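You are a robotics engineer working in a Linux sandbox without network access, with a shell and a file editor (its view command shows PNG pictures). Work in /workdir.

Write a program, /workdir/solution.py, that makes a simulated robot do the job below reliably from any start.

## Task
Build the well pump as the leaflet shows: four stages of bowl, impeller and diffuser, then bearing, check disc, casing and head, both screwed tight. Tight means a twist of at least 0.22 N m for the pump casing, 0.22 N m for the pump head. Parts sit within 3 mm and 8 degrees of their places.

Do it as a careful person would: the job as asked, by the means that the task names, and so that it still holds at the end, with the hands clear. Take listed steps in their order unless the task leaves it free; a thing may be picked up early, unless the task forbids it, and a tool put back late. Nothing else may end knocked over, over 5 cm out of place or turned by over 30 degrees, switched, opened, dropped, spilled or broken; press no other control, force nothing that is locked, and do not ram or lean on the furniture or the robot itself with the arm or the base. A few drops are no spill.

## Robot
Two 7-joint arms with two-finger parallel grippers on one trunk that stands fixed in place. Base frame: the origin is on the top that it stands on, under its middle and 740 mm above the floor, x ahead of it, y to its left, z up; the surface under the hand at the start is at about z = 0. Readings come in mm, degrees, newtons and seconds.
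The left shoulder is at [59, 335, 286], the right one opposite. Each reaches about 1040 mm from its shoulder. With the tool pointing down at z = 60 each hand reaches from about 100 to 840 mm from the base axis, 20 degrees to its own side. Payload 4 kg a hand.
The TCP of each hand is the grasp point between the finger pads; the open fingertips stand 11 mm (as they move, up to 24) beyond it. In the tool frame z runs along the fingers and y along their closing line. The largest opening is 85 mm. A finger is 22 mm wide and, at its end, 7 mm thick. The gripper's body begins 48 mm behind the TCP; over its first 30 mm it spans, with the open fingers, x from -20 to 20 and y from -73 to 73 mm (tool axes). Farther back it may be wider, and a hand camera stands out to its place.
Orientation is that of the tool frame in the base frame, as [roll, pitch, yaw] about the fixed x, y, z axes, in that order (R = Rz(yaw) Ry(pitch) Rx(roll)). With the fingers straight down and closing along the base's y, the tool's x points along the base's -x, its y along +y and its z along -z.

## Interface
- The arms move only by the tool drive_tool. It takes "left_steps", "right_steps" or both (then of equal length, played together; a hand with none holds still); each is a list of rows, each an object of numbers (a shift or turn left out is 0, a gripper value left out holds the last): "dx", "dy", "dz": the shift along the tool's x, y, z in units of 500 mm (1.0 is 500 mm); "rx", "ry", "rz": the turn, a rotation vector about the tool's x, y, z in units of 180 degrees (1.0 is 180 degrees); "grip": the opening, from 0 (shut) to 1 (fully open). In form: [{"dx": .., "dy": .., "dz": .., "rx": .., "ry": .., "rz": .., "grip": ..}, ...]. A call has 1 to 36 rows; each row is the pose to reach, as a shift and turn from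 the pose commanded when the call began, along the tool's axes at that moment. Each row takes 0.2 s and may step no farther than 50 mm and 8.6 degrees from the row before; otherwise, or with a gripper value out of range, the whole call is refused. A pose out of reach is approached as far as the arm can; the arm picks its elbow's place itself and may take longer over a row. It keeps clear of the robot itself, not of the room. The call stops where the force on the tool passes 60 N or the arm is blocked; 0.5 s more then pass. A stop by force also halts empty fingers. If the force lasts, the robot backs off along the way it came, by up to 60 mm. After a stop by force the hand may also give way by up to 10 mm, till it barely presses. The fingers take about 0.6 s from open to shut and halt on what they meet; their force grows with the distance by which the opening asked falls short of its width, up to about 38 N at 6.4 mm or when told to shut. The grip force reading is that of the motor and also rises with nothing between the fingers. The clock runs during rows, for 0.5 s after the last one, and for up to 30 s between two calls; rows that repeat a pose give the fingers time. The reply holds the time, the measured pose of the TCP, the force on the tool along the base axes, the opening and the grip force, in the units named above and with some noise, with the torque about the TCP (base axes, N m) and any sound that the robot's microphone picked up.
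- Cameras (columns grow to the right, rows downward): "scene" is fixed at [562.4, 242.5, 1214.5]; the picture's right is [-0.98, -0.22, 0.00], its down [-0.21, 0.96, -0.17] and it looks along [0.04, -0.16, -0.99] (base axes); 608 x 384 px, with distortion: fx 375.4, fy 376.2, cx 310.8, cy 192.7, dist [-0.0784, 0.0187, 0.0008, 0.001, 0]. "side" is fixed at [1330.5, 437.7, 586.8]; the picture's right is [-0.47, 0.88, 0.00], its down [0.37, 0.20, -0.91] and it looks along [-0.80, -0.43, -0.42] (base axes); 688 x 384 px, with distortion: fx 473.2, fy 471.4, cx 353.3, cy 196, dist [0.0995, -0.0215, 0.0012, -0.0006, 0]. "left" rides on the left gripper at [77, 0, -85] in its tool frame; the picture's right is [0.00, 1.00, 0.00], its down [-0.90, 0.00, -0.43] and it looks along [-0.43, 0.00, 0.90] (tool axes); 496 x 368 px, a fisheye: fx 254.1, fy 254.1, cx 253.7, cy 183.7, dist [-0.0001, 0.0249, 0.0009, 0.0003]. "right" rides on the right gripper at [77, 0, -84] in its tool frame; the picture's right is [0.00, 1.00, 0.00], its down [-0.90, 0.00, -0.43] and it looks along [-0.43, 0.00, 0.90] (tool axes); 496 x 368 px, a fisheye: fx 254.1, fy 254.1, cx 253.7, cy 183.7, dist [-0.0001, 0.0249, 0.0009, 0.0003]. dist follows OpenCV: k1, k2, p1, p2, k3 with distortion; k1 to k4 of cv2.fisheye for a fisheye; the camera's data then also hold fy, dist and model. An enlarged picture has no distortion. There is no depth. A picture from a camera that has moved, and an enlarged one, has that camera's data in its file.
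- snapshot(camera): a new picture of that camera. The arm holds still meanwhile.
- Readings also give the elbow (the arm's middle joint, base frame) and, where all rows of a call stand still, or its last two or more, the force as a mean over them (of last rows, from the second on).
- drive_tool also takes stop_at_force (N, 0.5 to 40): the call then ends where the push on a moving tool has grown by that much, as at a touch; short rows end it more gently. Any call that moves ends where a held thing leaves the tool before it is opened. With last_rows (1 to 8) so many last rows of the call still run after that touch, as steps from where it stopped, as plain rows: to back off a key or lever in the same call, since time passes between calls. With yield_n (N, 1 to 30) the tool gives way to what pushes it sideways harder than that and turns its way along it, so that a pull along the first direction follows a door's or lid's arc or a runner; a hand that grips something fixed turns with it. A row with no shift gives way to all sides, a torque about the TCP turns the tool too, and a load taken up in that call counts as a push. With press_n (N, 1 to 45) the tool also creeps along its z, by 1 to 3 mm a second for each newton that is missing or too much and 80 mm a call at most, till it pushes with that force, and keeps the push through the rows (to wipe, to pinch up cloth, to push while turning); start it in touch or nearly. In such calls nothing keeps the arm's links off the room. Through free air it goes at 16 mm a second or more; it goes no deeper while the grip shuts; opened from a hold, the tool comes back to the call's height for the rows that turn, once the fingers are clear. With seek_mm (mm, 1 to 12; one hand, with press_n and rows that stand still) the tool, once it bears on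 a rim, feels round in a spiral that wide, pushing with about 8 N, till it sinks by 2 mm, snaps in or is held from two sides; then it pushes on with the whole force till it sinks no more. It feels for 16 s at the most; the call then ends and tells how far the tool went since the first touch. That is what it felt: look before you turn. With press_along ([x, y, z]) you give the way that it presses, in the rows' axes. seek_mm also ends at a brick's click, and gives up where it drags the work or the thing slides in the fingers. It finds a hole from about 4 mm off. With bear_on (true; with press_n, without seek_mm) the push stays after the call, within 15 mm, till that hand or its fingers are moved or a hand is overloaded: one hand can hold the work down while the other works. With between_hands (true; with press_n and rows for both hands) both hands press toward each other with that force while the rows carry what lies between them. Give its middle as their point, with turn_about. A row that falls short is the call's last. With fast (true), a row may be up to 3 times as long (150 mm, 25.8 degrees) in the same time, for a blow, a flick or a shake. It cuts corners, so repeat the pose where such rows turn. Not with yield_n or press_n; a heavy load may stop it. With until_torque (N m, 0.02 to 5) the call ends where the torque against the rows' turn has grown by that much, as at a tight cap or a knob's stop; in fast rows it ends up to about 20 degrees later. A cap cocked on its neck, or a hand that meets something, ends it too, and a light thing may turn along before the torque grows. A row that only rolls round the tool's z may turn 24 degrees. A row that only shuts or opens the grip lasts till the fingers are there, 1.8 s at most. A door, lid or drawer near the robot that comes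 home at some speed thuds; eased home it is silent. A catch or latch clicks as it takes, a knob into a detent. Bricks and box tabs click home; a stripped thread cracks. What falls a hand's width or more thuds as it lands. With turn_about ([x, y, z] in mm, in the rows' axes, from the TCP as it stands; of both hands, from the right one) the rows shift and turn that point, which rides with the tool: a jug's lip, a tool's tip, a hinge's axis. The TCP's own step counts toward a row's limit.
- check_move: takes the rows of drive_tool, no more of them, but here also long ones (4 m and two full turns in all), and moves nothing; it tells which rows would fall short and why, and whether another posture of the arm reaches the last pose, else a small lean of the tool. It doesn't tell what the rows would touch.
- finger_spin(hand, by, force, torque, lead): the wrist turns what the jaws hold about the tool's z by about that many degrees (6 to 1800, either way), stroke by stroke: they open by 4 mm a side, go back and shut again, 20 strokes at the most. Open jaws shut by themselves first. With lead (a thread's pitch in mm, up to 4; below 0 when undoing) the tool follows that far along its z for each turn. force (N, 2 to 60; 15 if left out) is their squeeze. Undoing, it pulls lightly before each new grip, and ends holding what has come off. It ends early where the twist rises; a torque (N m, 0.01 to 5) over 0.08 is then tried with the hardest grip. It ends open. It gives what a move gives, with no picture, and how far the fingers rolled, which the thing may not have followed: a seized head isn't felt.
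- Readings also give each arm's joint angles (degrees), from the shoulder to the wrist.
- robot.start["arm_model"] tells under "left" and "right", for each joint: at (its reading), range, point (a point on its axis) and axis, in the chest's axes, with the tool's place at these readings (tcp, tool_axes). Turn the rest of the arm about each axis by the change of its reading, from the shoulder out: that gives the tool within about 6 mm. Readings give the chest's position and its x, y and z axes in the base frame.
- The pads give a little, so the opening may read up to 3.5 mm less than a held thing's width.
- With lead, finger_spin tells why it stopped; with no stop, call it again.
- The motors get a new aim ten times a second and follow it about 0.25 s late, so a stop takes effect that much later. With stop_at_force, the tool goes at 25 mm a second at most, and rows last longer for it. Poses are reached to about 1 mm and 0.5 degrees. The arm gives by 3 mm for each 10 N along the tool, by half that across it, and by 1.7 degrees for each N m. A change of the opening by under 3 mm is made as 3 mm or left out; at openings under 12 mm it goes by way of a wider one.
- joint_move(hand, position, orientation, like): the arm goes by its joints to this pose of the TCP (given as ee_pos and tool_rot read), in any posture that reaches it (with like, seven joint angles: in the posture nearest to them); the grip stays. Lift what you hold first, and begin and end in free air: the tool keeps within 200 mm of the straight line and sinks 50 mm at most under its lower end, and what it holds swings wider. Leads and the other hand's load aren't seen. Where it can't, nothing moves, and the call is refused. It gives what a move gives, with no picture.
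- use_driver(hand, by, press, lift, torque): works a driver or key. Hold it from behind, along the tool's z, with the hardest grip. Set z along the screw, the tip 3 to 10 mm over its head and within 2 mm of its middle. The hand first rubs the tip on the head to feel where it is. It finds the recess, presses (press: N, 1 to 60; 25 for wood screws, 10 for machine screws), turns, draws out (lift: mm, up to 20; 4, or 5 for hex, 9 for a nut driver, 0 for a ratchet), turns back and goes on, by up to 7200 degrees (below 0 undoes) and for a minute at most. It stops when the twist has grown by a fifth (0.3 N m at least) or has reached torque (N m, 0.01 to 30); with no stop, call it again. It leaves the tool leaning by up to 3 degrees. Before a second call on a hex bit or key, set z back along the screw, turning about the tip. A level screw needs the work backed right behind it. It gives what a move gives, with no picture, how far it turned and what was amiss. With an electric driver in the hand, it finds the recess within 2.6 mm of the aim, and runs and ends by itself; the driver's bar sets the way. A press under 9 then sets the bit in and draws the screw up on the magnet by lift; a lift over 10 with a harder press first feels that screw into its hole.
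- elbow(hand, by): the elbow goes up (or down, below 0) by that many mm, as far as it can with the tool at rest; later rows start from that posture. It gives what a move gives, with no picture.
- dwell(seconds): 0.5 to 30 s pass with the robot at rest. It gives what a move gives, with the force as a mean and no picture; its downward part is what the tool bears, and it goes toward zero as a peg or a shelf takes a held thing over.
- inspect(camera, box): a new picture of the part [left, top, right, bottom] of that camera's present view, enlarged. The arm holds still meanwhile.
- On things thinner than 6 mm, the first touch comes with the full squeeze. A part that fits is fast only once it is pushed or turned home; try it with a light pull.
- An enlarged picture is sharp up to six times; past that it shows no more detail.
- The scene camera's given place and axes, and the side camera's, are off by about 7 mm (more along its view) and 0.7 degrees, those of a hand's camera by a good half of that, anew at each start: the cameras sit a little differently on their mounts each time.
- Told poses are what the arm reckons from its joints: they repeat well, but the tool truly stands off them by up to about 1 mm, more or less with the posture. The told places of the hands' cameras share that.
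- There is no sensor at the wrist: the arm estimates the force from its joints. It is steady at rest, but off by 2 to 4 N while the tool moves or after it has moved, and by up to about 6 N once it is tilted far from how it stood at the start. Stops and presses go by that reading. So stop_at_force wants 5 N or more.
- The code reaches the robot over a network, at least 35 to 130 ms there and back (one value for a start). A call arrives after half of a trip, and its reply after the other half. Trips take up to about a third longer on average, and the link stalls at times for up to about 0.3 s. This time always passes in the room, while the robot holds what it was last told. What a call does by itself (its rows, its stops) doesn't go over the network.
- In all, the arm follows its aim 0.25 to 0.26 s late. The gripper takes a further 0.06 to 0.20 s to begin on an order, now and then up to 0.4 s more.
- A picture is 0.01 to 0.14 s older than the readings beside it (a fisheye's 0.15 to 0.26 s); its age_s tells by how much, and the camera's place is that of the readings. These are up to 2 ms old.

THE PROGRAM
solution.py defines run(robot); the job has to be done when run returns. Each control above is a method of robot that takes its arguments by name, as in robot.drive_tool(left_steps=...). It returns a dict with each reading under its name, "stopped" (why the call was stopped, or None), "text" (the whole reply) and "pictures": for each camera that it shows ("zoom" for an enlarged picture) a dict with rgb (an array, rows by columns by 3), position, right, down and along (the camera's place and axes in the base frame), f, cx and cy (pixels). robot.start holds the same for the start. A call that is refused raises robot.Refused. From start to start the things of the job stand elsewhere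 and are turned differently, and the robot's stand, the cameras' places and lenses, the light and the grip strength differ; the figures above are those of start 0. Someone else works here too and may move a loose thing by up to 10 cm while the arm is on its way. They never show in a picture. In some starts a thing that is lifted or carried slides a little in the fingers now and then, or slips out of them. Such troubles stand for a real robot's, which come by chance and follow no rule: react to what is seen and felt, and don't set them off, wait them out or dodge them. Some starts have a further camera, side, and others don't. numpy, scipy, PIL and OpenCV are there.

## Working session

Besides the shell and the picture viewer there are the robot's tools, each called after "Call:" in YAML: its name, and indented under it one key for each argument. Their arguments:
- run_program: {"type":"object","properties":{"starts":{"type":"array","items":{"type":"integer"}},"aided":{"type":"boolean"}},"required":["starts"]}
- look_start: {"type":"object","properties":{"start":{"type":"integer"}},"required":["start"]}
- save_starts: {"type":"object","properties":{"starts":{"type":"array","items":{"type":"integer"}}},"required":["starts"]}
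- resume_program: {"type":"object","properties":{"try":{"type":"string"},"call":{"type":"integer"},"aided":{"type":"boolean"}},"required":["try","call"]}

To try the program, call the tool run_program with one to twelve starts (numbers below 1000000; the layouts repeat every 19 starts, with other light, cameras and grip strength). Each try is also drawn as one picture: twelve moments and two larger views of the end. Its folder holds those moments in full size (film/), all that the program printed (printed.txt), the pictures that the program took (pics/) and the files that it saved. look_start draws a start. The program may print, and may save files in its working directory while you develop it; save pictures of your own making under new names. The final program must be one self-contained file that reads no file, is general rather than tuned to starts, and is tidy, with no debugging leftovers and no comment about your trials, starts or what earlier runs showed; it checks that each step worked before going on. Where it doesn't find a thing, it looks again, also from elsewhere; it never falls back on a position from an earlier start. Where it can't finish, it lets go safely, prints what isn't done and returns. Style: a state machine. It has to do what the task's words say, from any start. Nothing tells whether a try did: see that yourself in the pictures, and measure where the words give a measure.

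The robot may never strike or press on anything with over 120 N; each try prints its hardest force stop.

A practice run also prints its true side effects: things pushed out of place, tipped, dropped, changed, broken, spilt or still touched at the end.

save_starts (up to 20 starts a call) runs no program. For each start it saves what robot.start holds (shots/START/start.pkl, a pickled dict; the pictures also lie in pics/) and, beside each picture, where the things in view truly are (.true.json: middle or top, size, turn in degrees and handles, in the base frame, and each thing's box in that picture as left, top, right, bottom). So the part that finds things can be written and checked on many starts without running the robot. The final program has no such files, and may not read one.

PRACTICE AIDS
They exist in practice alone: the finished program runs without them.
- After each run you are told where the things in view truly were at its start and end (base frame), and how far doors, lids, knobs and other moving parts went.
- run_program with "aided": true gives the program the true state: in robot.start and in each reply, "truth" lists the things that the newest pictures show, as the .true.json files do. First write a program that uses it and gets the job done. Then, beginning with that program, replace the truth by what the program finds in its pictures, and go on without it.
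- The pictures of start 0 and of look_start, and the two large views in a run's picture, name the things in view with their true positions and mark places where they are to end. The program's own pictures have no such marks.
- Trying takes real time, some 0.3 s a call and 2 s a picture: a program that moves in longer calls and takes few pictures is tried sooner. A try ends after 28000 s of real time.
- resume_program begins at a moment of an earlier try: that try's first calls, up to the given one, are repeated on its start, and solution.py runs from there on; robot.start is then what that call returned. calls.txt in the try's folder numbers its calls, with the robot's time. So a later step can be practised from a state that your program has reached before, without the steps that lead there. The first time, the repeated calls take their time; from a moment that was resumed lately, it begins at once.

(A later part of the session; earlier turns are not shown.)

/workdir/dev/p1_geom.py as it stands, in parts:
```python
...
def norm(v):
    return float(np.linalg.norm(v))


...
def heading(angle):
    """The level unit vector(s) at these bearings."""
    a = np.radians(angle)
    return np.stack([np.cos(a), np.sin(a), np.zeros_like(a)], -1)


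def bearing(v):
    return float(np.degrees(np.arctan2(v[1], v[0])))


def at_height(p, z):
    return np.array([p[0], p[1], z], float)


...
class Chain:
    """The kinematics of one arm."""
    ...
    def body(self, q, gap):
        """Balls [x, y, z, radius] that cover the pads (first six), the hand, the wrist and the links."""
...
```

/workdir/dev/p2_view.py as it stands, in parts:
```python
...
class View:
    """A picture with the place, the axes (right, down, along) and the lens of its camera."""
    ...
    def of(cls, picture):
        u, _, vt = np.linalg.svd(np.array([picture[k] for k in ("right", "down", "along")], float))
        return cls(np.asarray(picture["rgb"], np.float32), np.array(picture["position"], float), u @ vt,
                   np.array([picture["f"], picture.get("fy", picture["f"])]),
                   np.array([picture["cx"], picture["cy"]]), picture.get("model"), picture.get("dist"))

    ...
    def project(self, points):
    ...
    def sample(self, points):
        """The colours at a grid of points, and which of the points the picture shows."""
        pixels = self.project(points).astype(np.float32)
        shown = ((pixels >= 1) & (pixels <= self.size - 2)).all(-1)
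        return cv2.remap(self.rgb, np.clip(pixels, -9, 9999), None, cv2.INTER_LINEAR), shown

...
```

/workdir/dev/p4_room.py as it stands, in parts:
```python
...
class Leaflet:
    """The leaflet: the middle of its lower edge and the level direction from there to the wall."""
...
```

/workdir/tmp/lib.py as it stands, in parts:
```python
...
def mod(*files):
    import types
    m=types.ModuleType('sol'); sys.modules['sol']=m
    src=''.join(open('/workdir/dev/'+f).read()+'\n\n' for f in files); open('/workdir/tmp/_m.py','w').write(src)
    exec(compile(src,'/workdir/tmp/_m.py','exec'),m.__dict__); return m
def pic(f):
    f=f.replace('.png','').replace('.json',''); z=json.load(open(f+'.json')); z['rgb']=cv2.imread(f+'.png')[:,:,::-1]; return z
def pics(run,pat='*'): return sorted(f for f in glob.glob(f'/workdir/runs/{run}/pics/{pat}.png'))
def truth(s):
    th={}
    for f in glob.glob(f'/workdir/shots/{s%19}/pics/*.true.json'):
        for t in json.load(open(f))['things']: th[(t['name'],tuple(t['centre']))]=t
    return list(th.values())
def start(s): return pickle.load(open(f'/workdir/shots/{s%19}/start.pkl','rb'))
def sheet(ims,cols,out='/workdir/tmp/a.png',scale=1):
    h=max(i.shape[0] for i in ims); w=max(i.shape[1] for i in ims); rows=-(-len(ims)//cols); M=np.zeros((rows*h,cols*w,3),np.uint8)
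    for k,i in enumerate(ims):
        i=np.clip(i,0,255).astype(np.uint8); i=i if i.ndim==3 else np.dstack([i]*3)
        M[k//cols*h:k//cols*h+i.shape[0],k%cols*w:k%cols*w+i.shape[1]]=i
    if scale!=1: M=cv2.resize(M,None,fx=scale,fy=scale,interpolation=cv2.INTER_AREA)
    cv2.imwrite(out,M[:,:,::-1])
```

View /workdir/tmp/a.png

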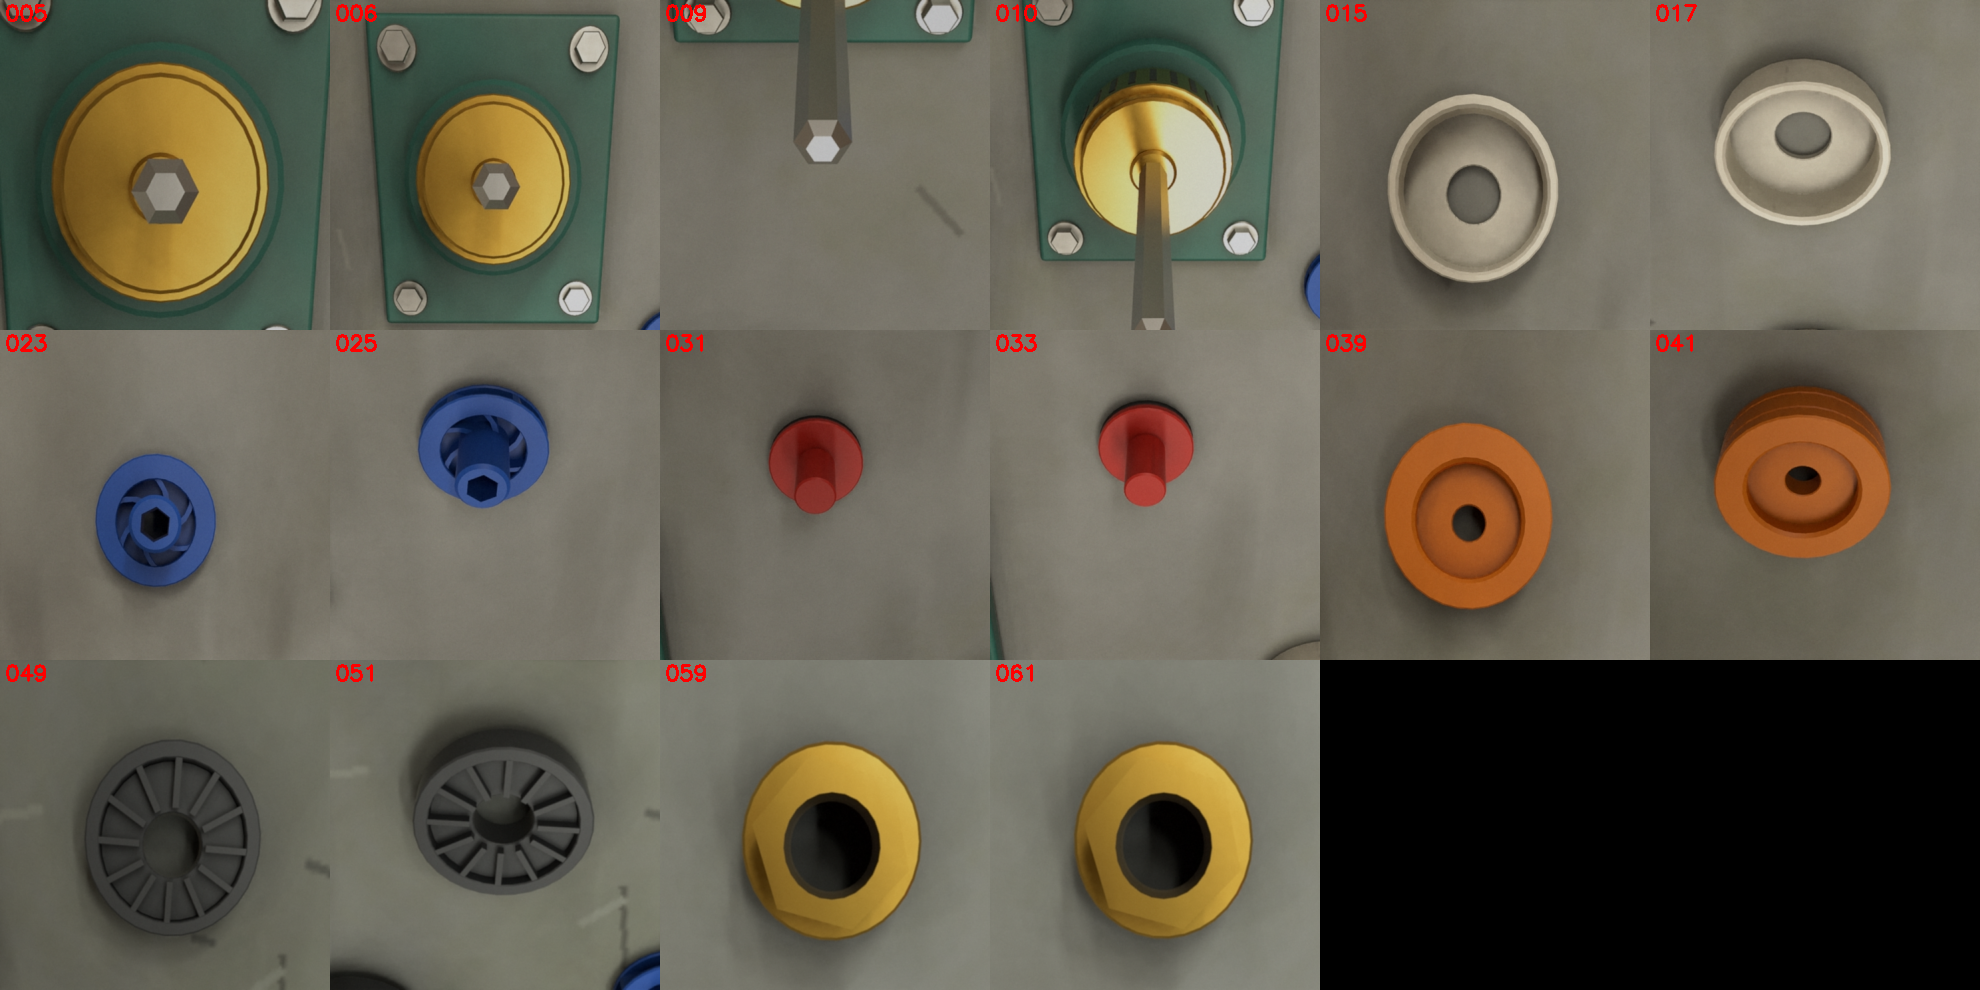

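```bash
cd /workdir; cat > dev/p0_kinds.py <<'E'
# ---------------------------------------------------------------- the parts

@dataclass(frozen=True)
class Kind:
    """A kind of part.  Heights count from its underside as it goes into the pump."""
    name: str
    radius: float
    height: float
    tone: tuple      # ranges of its lightness, redness and yellowness against the table
    circles: tuple   # (radius, height) of the edges that show from above
    width: float     # between the fingers
    hold: float      # the lowest height that the fingers reach


BOWL = Kind("bowl", 25, 14, ((0.07, 9), (-0.1, 0.1), (-0.1, 0.12)), ((25, 14), (23, 14), (8.8, 2)), 50, 1.5)
IMPELLER = Kind("impeller", 20.5, 25, ((-9, 9), (-9, 0), (-9, -0.25)), ((20.5, 7.5), (14, 7.5)), 16, 9)
DIFFUSER = Kind("diffuser", 25, 14, ((-1.1, -0.25), (-0.1, 0.1), (-0.15, 0.1)), ((25, 14), (21, 14)), 50, 3.5)
BEARING = Kind("bearing", 25, 17, ((-9, 9), (0.32, 0.7), (0.3, 9)), ((25, 17), (16.7, 17), (5.2, 12)), 50, 1.5)
DISC = Kind("check disc", 15, 26, ((-9, 9), (0.5, 9), (-0.2, 0.28)), ((15, 5), (6, 26)), 12, 8)
HEAD = Kind("head", 28, 40, ((-9, 9), (-0.1, 0.35), (0.2, 9)), ((28, 22), (13.5, 40)), 56, 11)
CASING = Kind("casing", 28, 136, (), ((28, 136), (26, 136)), 56, 0)
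ROUND_KINDS = (BOWL, IMPELLER, DIFFUSER, BEARING, DISC, HEAD)


@dataclass(eq=False)
class Part:
    """A loose part: p is the spot of the table under its middle, yaw its turn where that matters."""
    kind: Kind
    p: np.ndarray
    yaw: float = 0.0
    score: float = 0.0
E
cat > dev/p5_map.py <<'E'
# ---------------------------------------------------------------- finding things on the table

class TableMap:
    """A square of a picture laid flat on the table, in tones against the table's own colour."""

    def __init__(self, view, middle, reach, balls, cell=2.0):
        steps = np.arange(-reach, reach + 1, cell)
        self.view, self.cell = view, cell
        self.points = at_height(middle, 10) + np.stack(np.meshgrid(steps, steps, [0], indexing="ij"), -1)[:, :, 0]
        self.colours, self.shown = view.sample(self.points)
        rays = self.points - view.p
        rays /= np.linalg.norm(rays, axis=2, keepdims=True)
        self.shown &= rays[..., 2] < -0.6
        for ball in balls:
            v = ball[:3] - view.p
            if norm(v) > ball[3] + 20:
                self.shown &= rays @ v < np.sqrt(v @ v - ball[3] ** 2)
        table = np.median(self.colours[self.shown], 0) if self.shown.any() else np.zeros(3)
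        filled = np.where(self.shown[..., None], self.colours, table).astype(np.uint8)
        local = cv2.resize(cv2.medianBlur(filled[::5, ::5].copy(), 21), self.shown.shape)
        self.shown &= np.abs(tones(local, table)[..., 1:]).max(2) < 0.12
        self.tone = tones(self.colours, local)

    def like(self, ranges):
        low, high = np.array(ranges).T
        return ((self.tone > low) & (self.tone < high)).all(2) & self.shown

    def match(self, mask, size, inside, around):
        """By how much the mask fills one shape more than another; both are functions of x and y."""
        steps = np.arange(-np.ceil(size / self.cell), np.ceil(size / self.cell) + 1) * self.cell
        x, y = np.meshgrid(steps, steps, indexing="ij")
        kernel = inside(x, y) / inside(x, y).sum() - around(x, y) / around(x, y).sum()
        return cv2.filter2D(mask.astype(np.float32), -1, kernel, borderType=cv2.BORDER_CONSTANT)

    def match_turned(self, mask, size, inside, around, yaws):
        """The best match of shapes that may be turned: its score, place and yaw."""
        best = (-1.0, None, None)
        for yaw in yaws:
            c, s, _ = heading(yaw)
            score = self.match(mask, size, *(lambda x, y, f=f: f(c * x + s * y, c * y - s * x) for f in (inside, around)))
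            if score.max() > best[0]:
                best = score.max(), self.points.reshape(-1, 3)[score.argmax()], float(yaw)
        return best

    def foot(self, point, height):
        """The spot under a thing that shows at this point of the map and has its middle at this height."""
        return at_height(self.view.p + (point - self.view.p) * (self.view.p[2] - height) / (self.view.p[2] - 10), 0)

    def near(self, p, radius):
        return np.linalg.norm(self.points[..., :2] - p[:2], axis=2) < radius

    def busy(self):
        """Where the map shows anything but bare table."""
        slope = np.hypot(*np.gradient(cv2.GaussianBlur(self.tone[..., 0], (0, 0), 0.7)))
        return ((np.abs(self.tone) > (0.09, 0.1, 0.12)).any(2) | (slope > 0.025)) & self.shown

    def parts(self):
        found, rest = [], self.busy()
        for kind in ROUND_KINDS:
            r = kind.radius
            score = self.match(self.like(kind.tone), r + 20, lambda x, y: between(np.hypot(x, y), 0.45 * r, r),
                               lambda x, y: between(np.hypot(x, y), r + 8, r + 18))
            while score.max() > 0.5:
                point = self.points.reshape(-1, 3)[score.argmax()]
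                found.append(Part(kind, self.foot(point, 0.6 * kind.height), score=score.max()))
                score[self.near(point, 2 * r)] = 0
                rest &= ~self.near(point, r + 8)
        rest &= (np.abs(self.tone[..., 1:]) < 0.15).all(2)
        score, point, yaw = self.match_turned(rest, 105, lambda x, y: outside(x, y, 68, 28) < 0,
                                              lambda x, y: between(outside(x, y, 68, 28), 10, 24), range(0, 180, 6))
        if score > 0.4:
            found.append(Part(CASING, self.foot(point, 28), yaw, score))
        return found

    def plate(self):
        """The green plate with the brass base on it: score, place and yaw."""
        green = self.like(((-9, 0.2), (-9, -0.15), (-0.15, 0.2)))
        return self.match_turned(green, 110, lambda x, y: (outside(x, y, 60, 50) < 0) & (np.hypot(x, y) > 32),
                                 lambda x, y: between(outside(x, y, 60, 50), 5, 20), range(0, 180, 6))

    def leaflet(self, pump):
        """The leaflet, from the edge of its paper that faces the pump."""
        table = np.median(self.colours[self.near(pump, 300)], 0)
        tone = tones(self.colours, table)
        paper = (tone[..., 0] > 0.15) & (np.abs(tone[..., 1:]) < 0.12).all(2)
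        half, best = LEAFLET_WIDTH / 2, (0.3, None)
        for yaw in range(0, 360, 3):
            facing = paper & ((self.points - pump) @ heading(yaw) > 120)
            score, point, _ = self.match_turned(
                facing, half + 50, lambda x, y: outside(x - 25, y, 25, half) < 0,
                lambda x, y: between(outside(x - 25, y, 25, half), 0, 30) & (x < 30), [yaw])
            if score > best[0] and (point - pump) @ heading(yaw) > 140:
                best = score, Leaflet(self.foot(point, 0), heading(yaw))
        return best


def tones(colours, table):
    r, g, b = np.moveaxis(np.log((colours + 8.0) / (table + 8.0)), -1, 0)
    return np.stack([(r + g + b) / 3, r - g, g - b], -1).astype(np.float32)


def between(x, low, high):
    return (x >= low) & (x <= high)


def outside(x, y, half_x, half_y):
    return np.maximum(np.abs(x) - half_x, np.abs(y) - half_y)
E
cd tmp; cat > t11.py <<'E'
from lib import *
import time
S=mod('p1_geom.py','p0_kinds.py','p2_view.py','p4_room.py','p5_map.py'); S.LEAFLET_LEAN,S.LEAFLET_WIDTH,S.LEAFLET_HEIGHT,S.WALL_BEHIND_LEAFLET=35,430,310,220
PARKED=np.array([0,-30,0,122,0,63,0.]); ims=[]
for s in range(19):
    run=f'017_start{s}' if s<10 else f'018_start{s}'; st=start(s); T=truth(s)
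    balls=np.vstack([S.Chain(st,k).body(PARKED,85) for k in('left','right')])
    v=S.View.of(pic(pics(run,'*scene')[-1])); t0=time.time()
    M=S.TableMap(v,[450,0],660,balls,4.); pl=M.plate(); t1=time.time(); lf=M.leaflet(pl[1]); t2=time.time()
    print(s,'plate',round(pl[0],2),pl[1],pl[2],'leaflet',round(lf[0],2),lf[1].foot,round(S.bearing(lf[1].back)),round((lf[1].foot-pl[1])@lf[1].back),round(t1-t0,1),round(t2-t1,1))
    im=M.colours.copy(); im[~M.shown]*=0.5
    px=lambda p:(int((p[1]-M.points[0,0,1])/4),int((p[0]-M.points[0,0,0])/4))
    a=np.cross(S.UP,lf[1].back)*215; cv2.line(im,px(lf[1].foot+a),px(lf[1].foot-a),(255,0,0),1); cv2.circle(im,px(pl[1]),3,(255,0,255),1); ims.append(im[::-1,::-1])
sheet(ims,5)
E
python3 t11.py
```

```text
0 plate 0.75 [486.  12.  10.] 0.0 leaflet 0.77 [ 711.2 -268.2    0. ] -87 292 0.2 0.5
1 plate 0.75 [334. -60.  10.] 90.0 leaflet 0.79 [583.3 109.4   0. ] 3 258 0.2 0.5
2 plate 0.75 [306. -60.  10.] 90.0 leaflet 0.77 [591.6 142.1   0. ] -3 275 0.2 0.5
3 plate 0.66 [342.  32.  10.] 90.0 leaflet 0.74 [589.8 204.5   0. ] 0 248 0.2 0.5
4 plate 0.72 [278. -20.  10.] 90.0 leaflet 0.77 [542.5 187.4   0. ] -3 253 0.2 0.5
5 plate 0.66 [350. -72.  10.] 90.0 leaflet 0.74 [585.6  89.3   0. ] 3 244 0.2 0.5
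6 plate 0.71 [334.  60.  10.] 90.0 leaflet 0.76 [607.2 278.1   0. ] 0 273 0.2 0.5
7 plate 0.78 [294.  -4.  10.] 90.0 leaflet 0.77 [583.5 129.5   0. ] 3 296 0.2 0.5
8 plate 0.71 [350.  56.  10.] 90.0 leaflet 0.8 [616.2 282.6   0. ] -6 241 0.2 0.5
9 plate 0.76 [334.  24.  10.] 90.0 leaflet 0.77 [582.8 256.2   0. ] -6 223 0.2 0.5
10 plate 0.72 [346.  -8.  10.] 90.0 leaflet 0.75 [614.  250.4   0. ] -3 254 0.2 0.5
11 plate 0.73 [290.  12.  10.] 90.0 leaflet 0.8 [561.9 210.9   0. ] 3 282 0.2 0.5
12 plate 0.72 [342.  44.  10.] 90.0 leaflet 0.78 [599.3 194.8   0. ] 3 265 0.2 0.5
13 plate 0.76 [338. -60.  10.] 90.0 leaflet 0.79 [595.2 145.2   0. ] -3 246 0.2 0.6
14 plate 0.61 [362. -64.  10.] 90.0 leaflet 0.77 [617.6 205.4   0. ] 3 269 0.2 0.5
15 plate 0.75 [346. 132.  10.] 90.0 leaflet 0.8 [569.4 358.9   0. ] 0 223 0.2 0.5
16 plate 0.78 [498.  16.  10.] 0.0 leaflet 0.76 [ 743.8 -240.4    0. ] -84 281 0.2 0.5
17 plate 0.78 [466.   8.  10.] 0.0 leaflet 0.8 [ 719.8 -260.7    0. ] -93 255 0.2 0.5
18 plate 0.75 [338. -88.  10.] 90.0 leaflet 0.78 [600.4 145.6   0. ] 0 262 0.2 0.5
```

View /workdir/tmp/a.png

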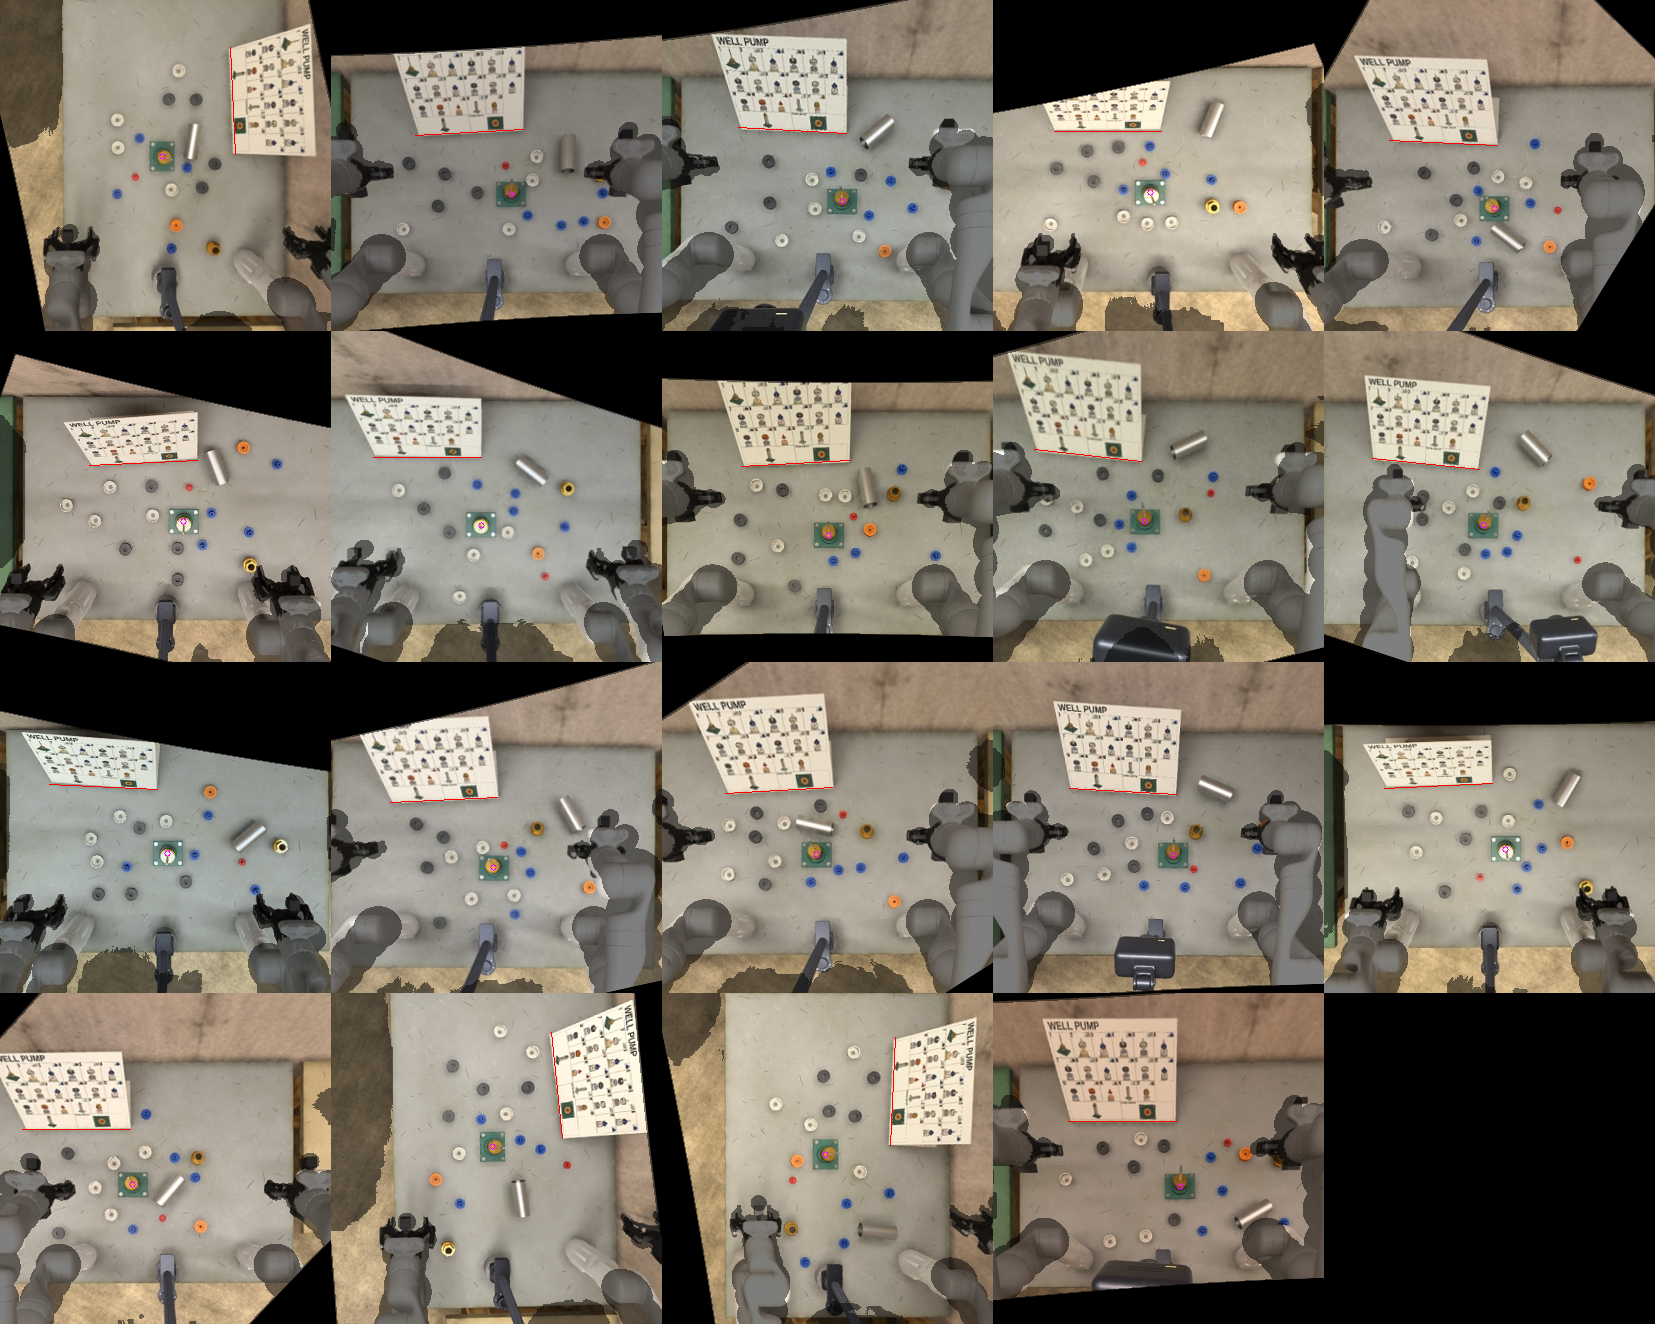

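```bash
cd /workdir/tmp; cat > t12.py <<'E'
from lib import *
S=mod('p1_geom.py','p0_kinds.py','p2_view.py','p4_room.py','p5_map.py'); S.LEAFLET_LEAN,S.LEAFLET_WIDTH,S.LEAFLET_HEIGHT,S.WALL_BEHIND_LEAFLET=35,430,310,220
PARKED=np.array([0,-30,0,122,0,63,0.]); ims=[]
for s in (0,2,5,14,17,18):
    run=f'017_start{s}' if s<10 else f'018_start{s}'; st=start(s)
    balls=np.vstack([S.Chain(st,k).body(PARKED,85) for k in('left','right')])
    v=S.View.of(pic(pics(run,'*scene')[-1]))
    M=S.TableMap(v,[450,0],660,balls,4.); pl=M.plate(); lf=M.leaflet(pl[1])[1]
    a=np.cross(S.UP,lf.back)*215
    for w in [v]+([S.View.of(st['pictures']['side'])] if 'side' in st['pictures'] and s in(0,2,5,14,17,18) else []):
        im=w.rgb.astype(np.uint8).copy(); im=cv2.resize(im,(0,0),fx=1,fy=1)
        for lean,H,col in((20,300,(255,0,0)),):
            up=(lf.back*np.sin(np.radians(lean))+S.UP*np.cos(np.radians(lean)))*H
            P=w.project(np.array([lf.foot+a,lf.foot-a,lf.foot-a+up,lf.foot+a+up])); cv2.polylines(im,[P.astype(np.int32)],True,col,1)
        ims.append(im)
sheet(ims,3)
E
python3 t12.py
```

```text
(no output)
```

View /workdir/tmp/a.png

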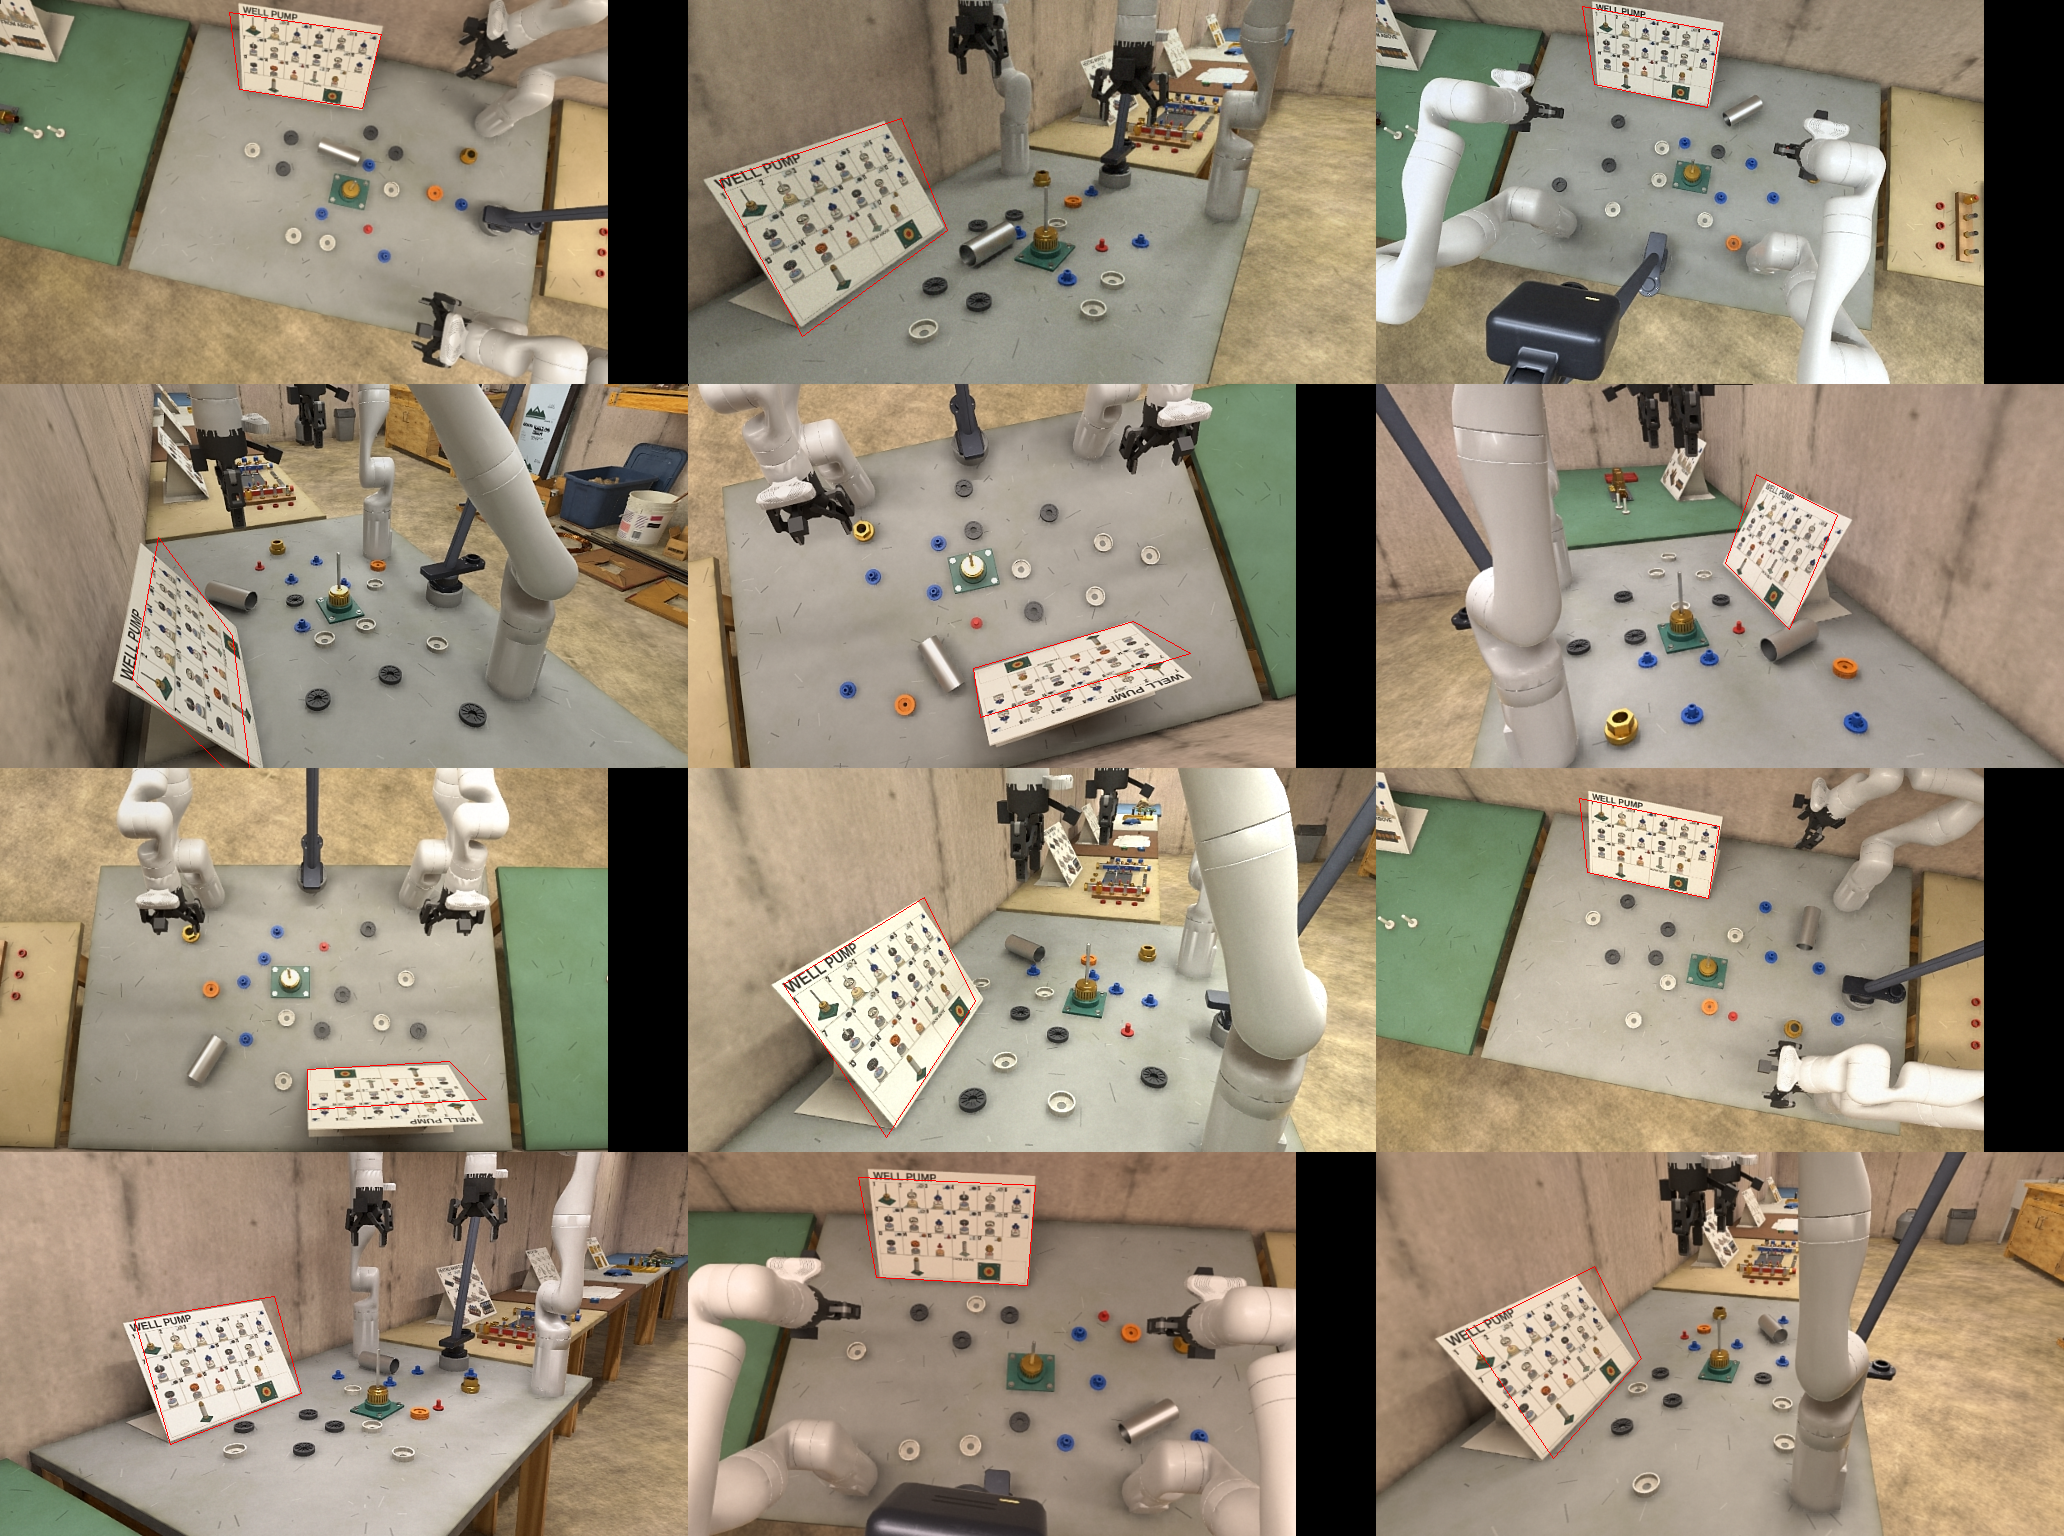

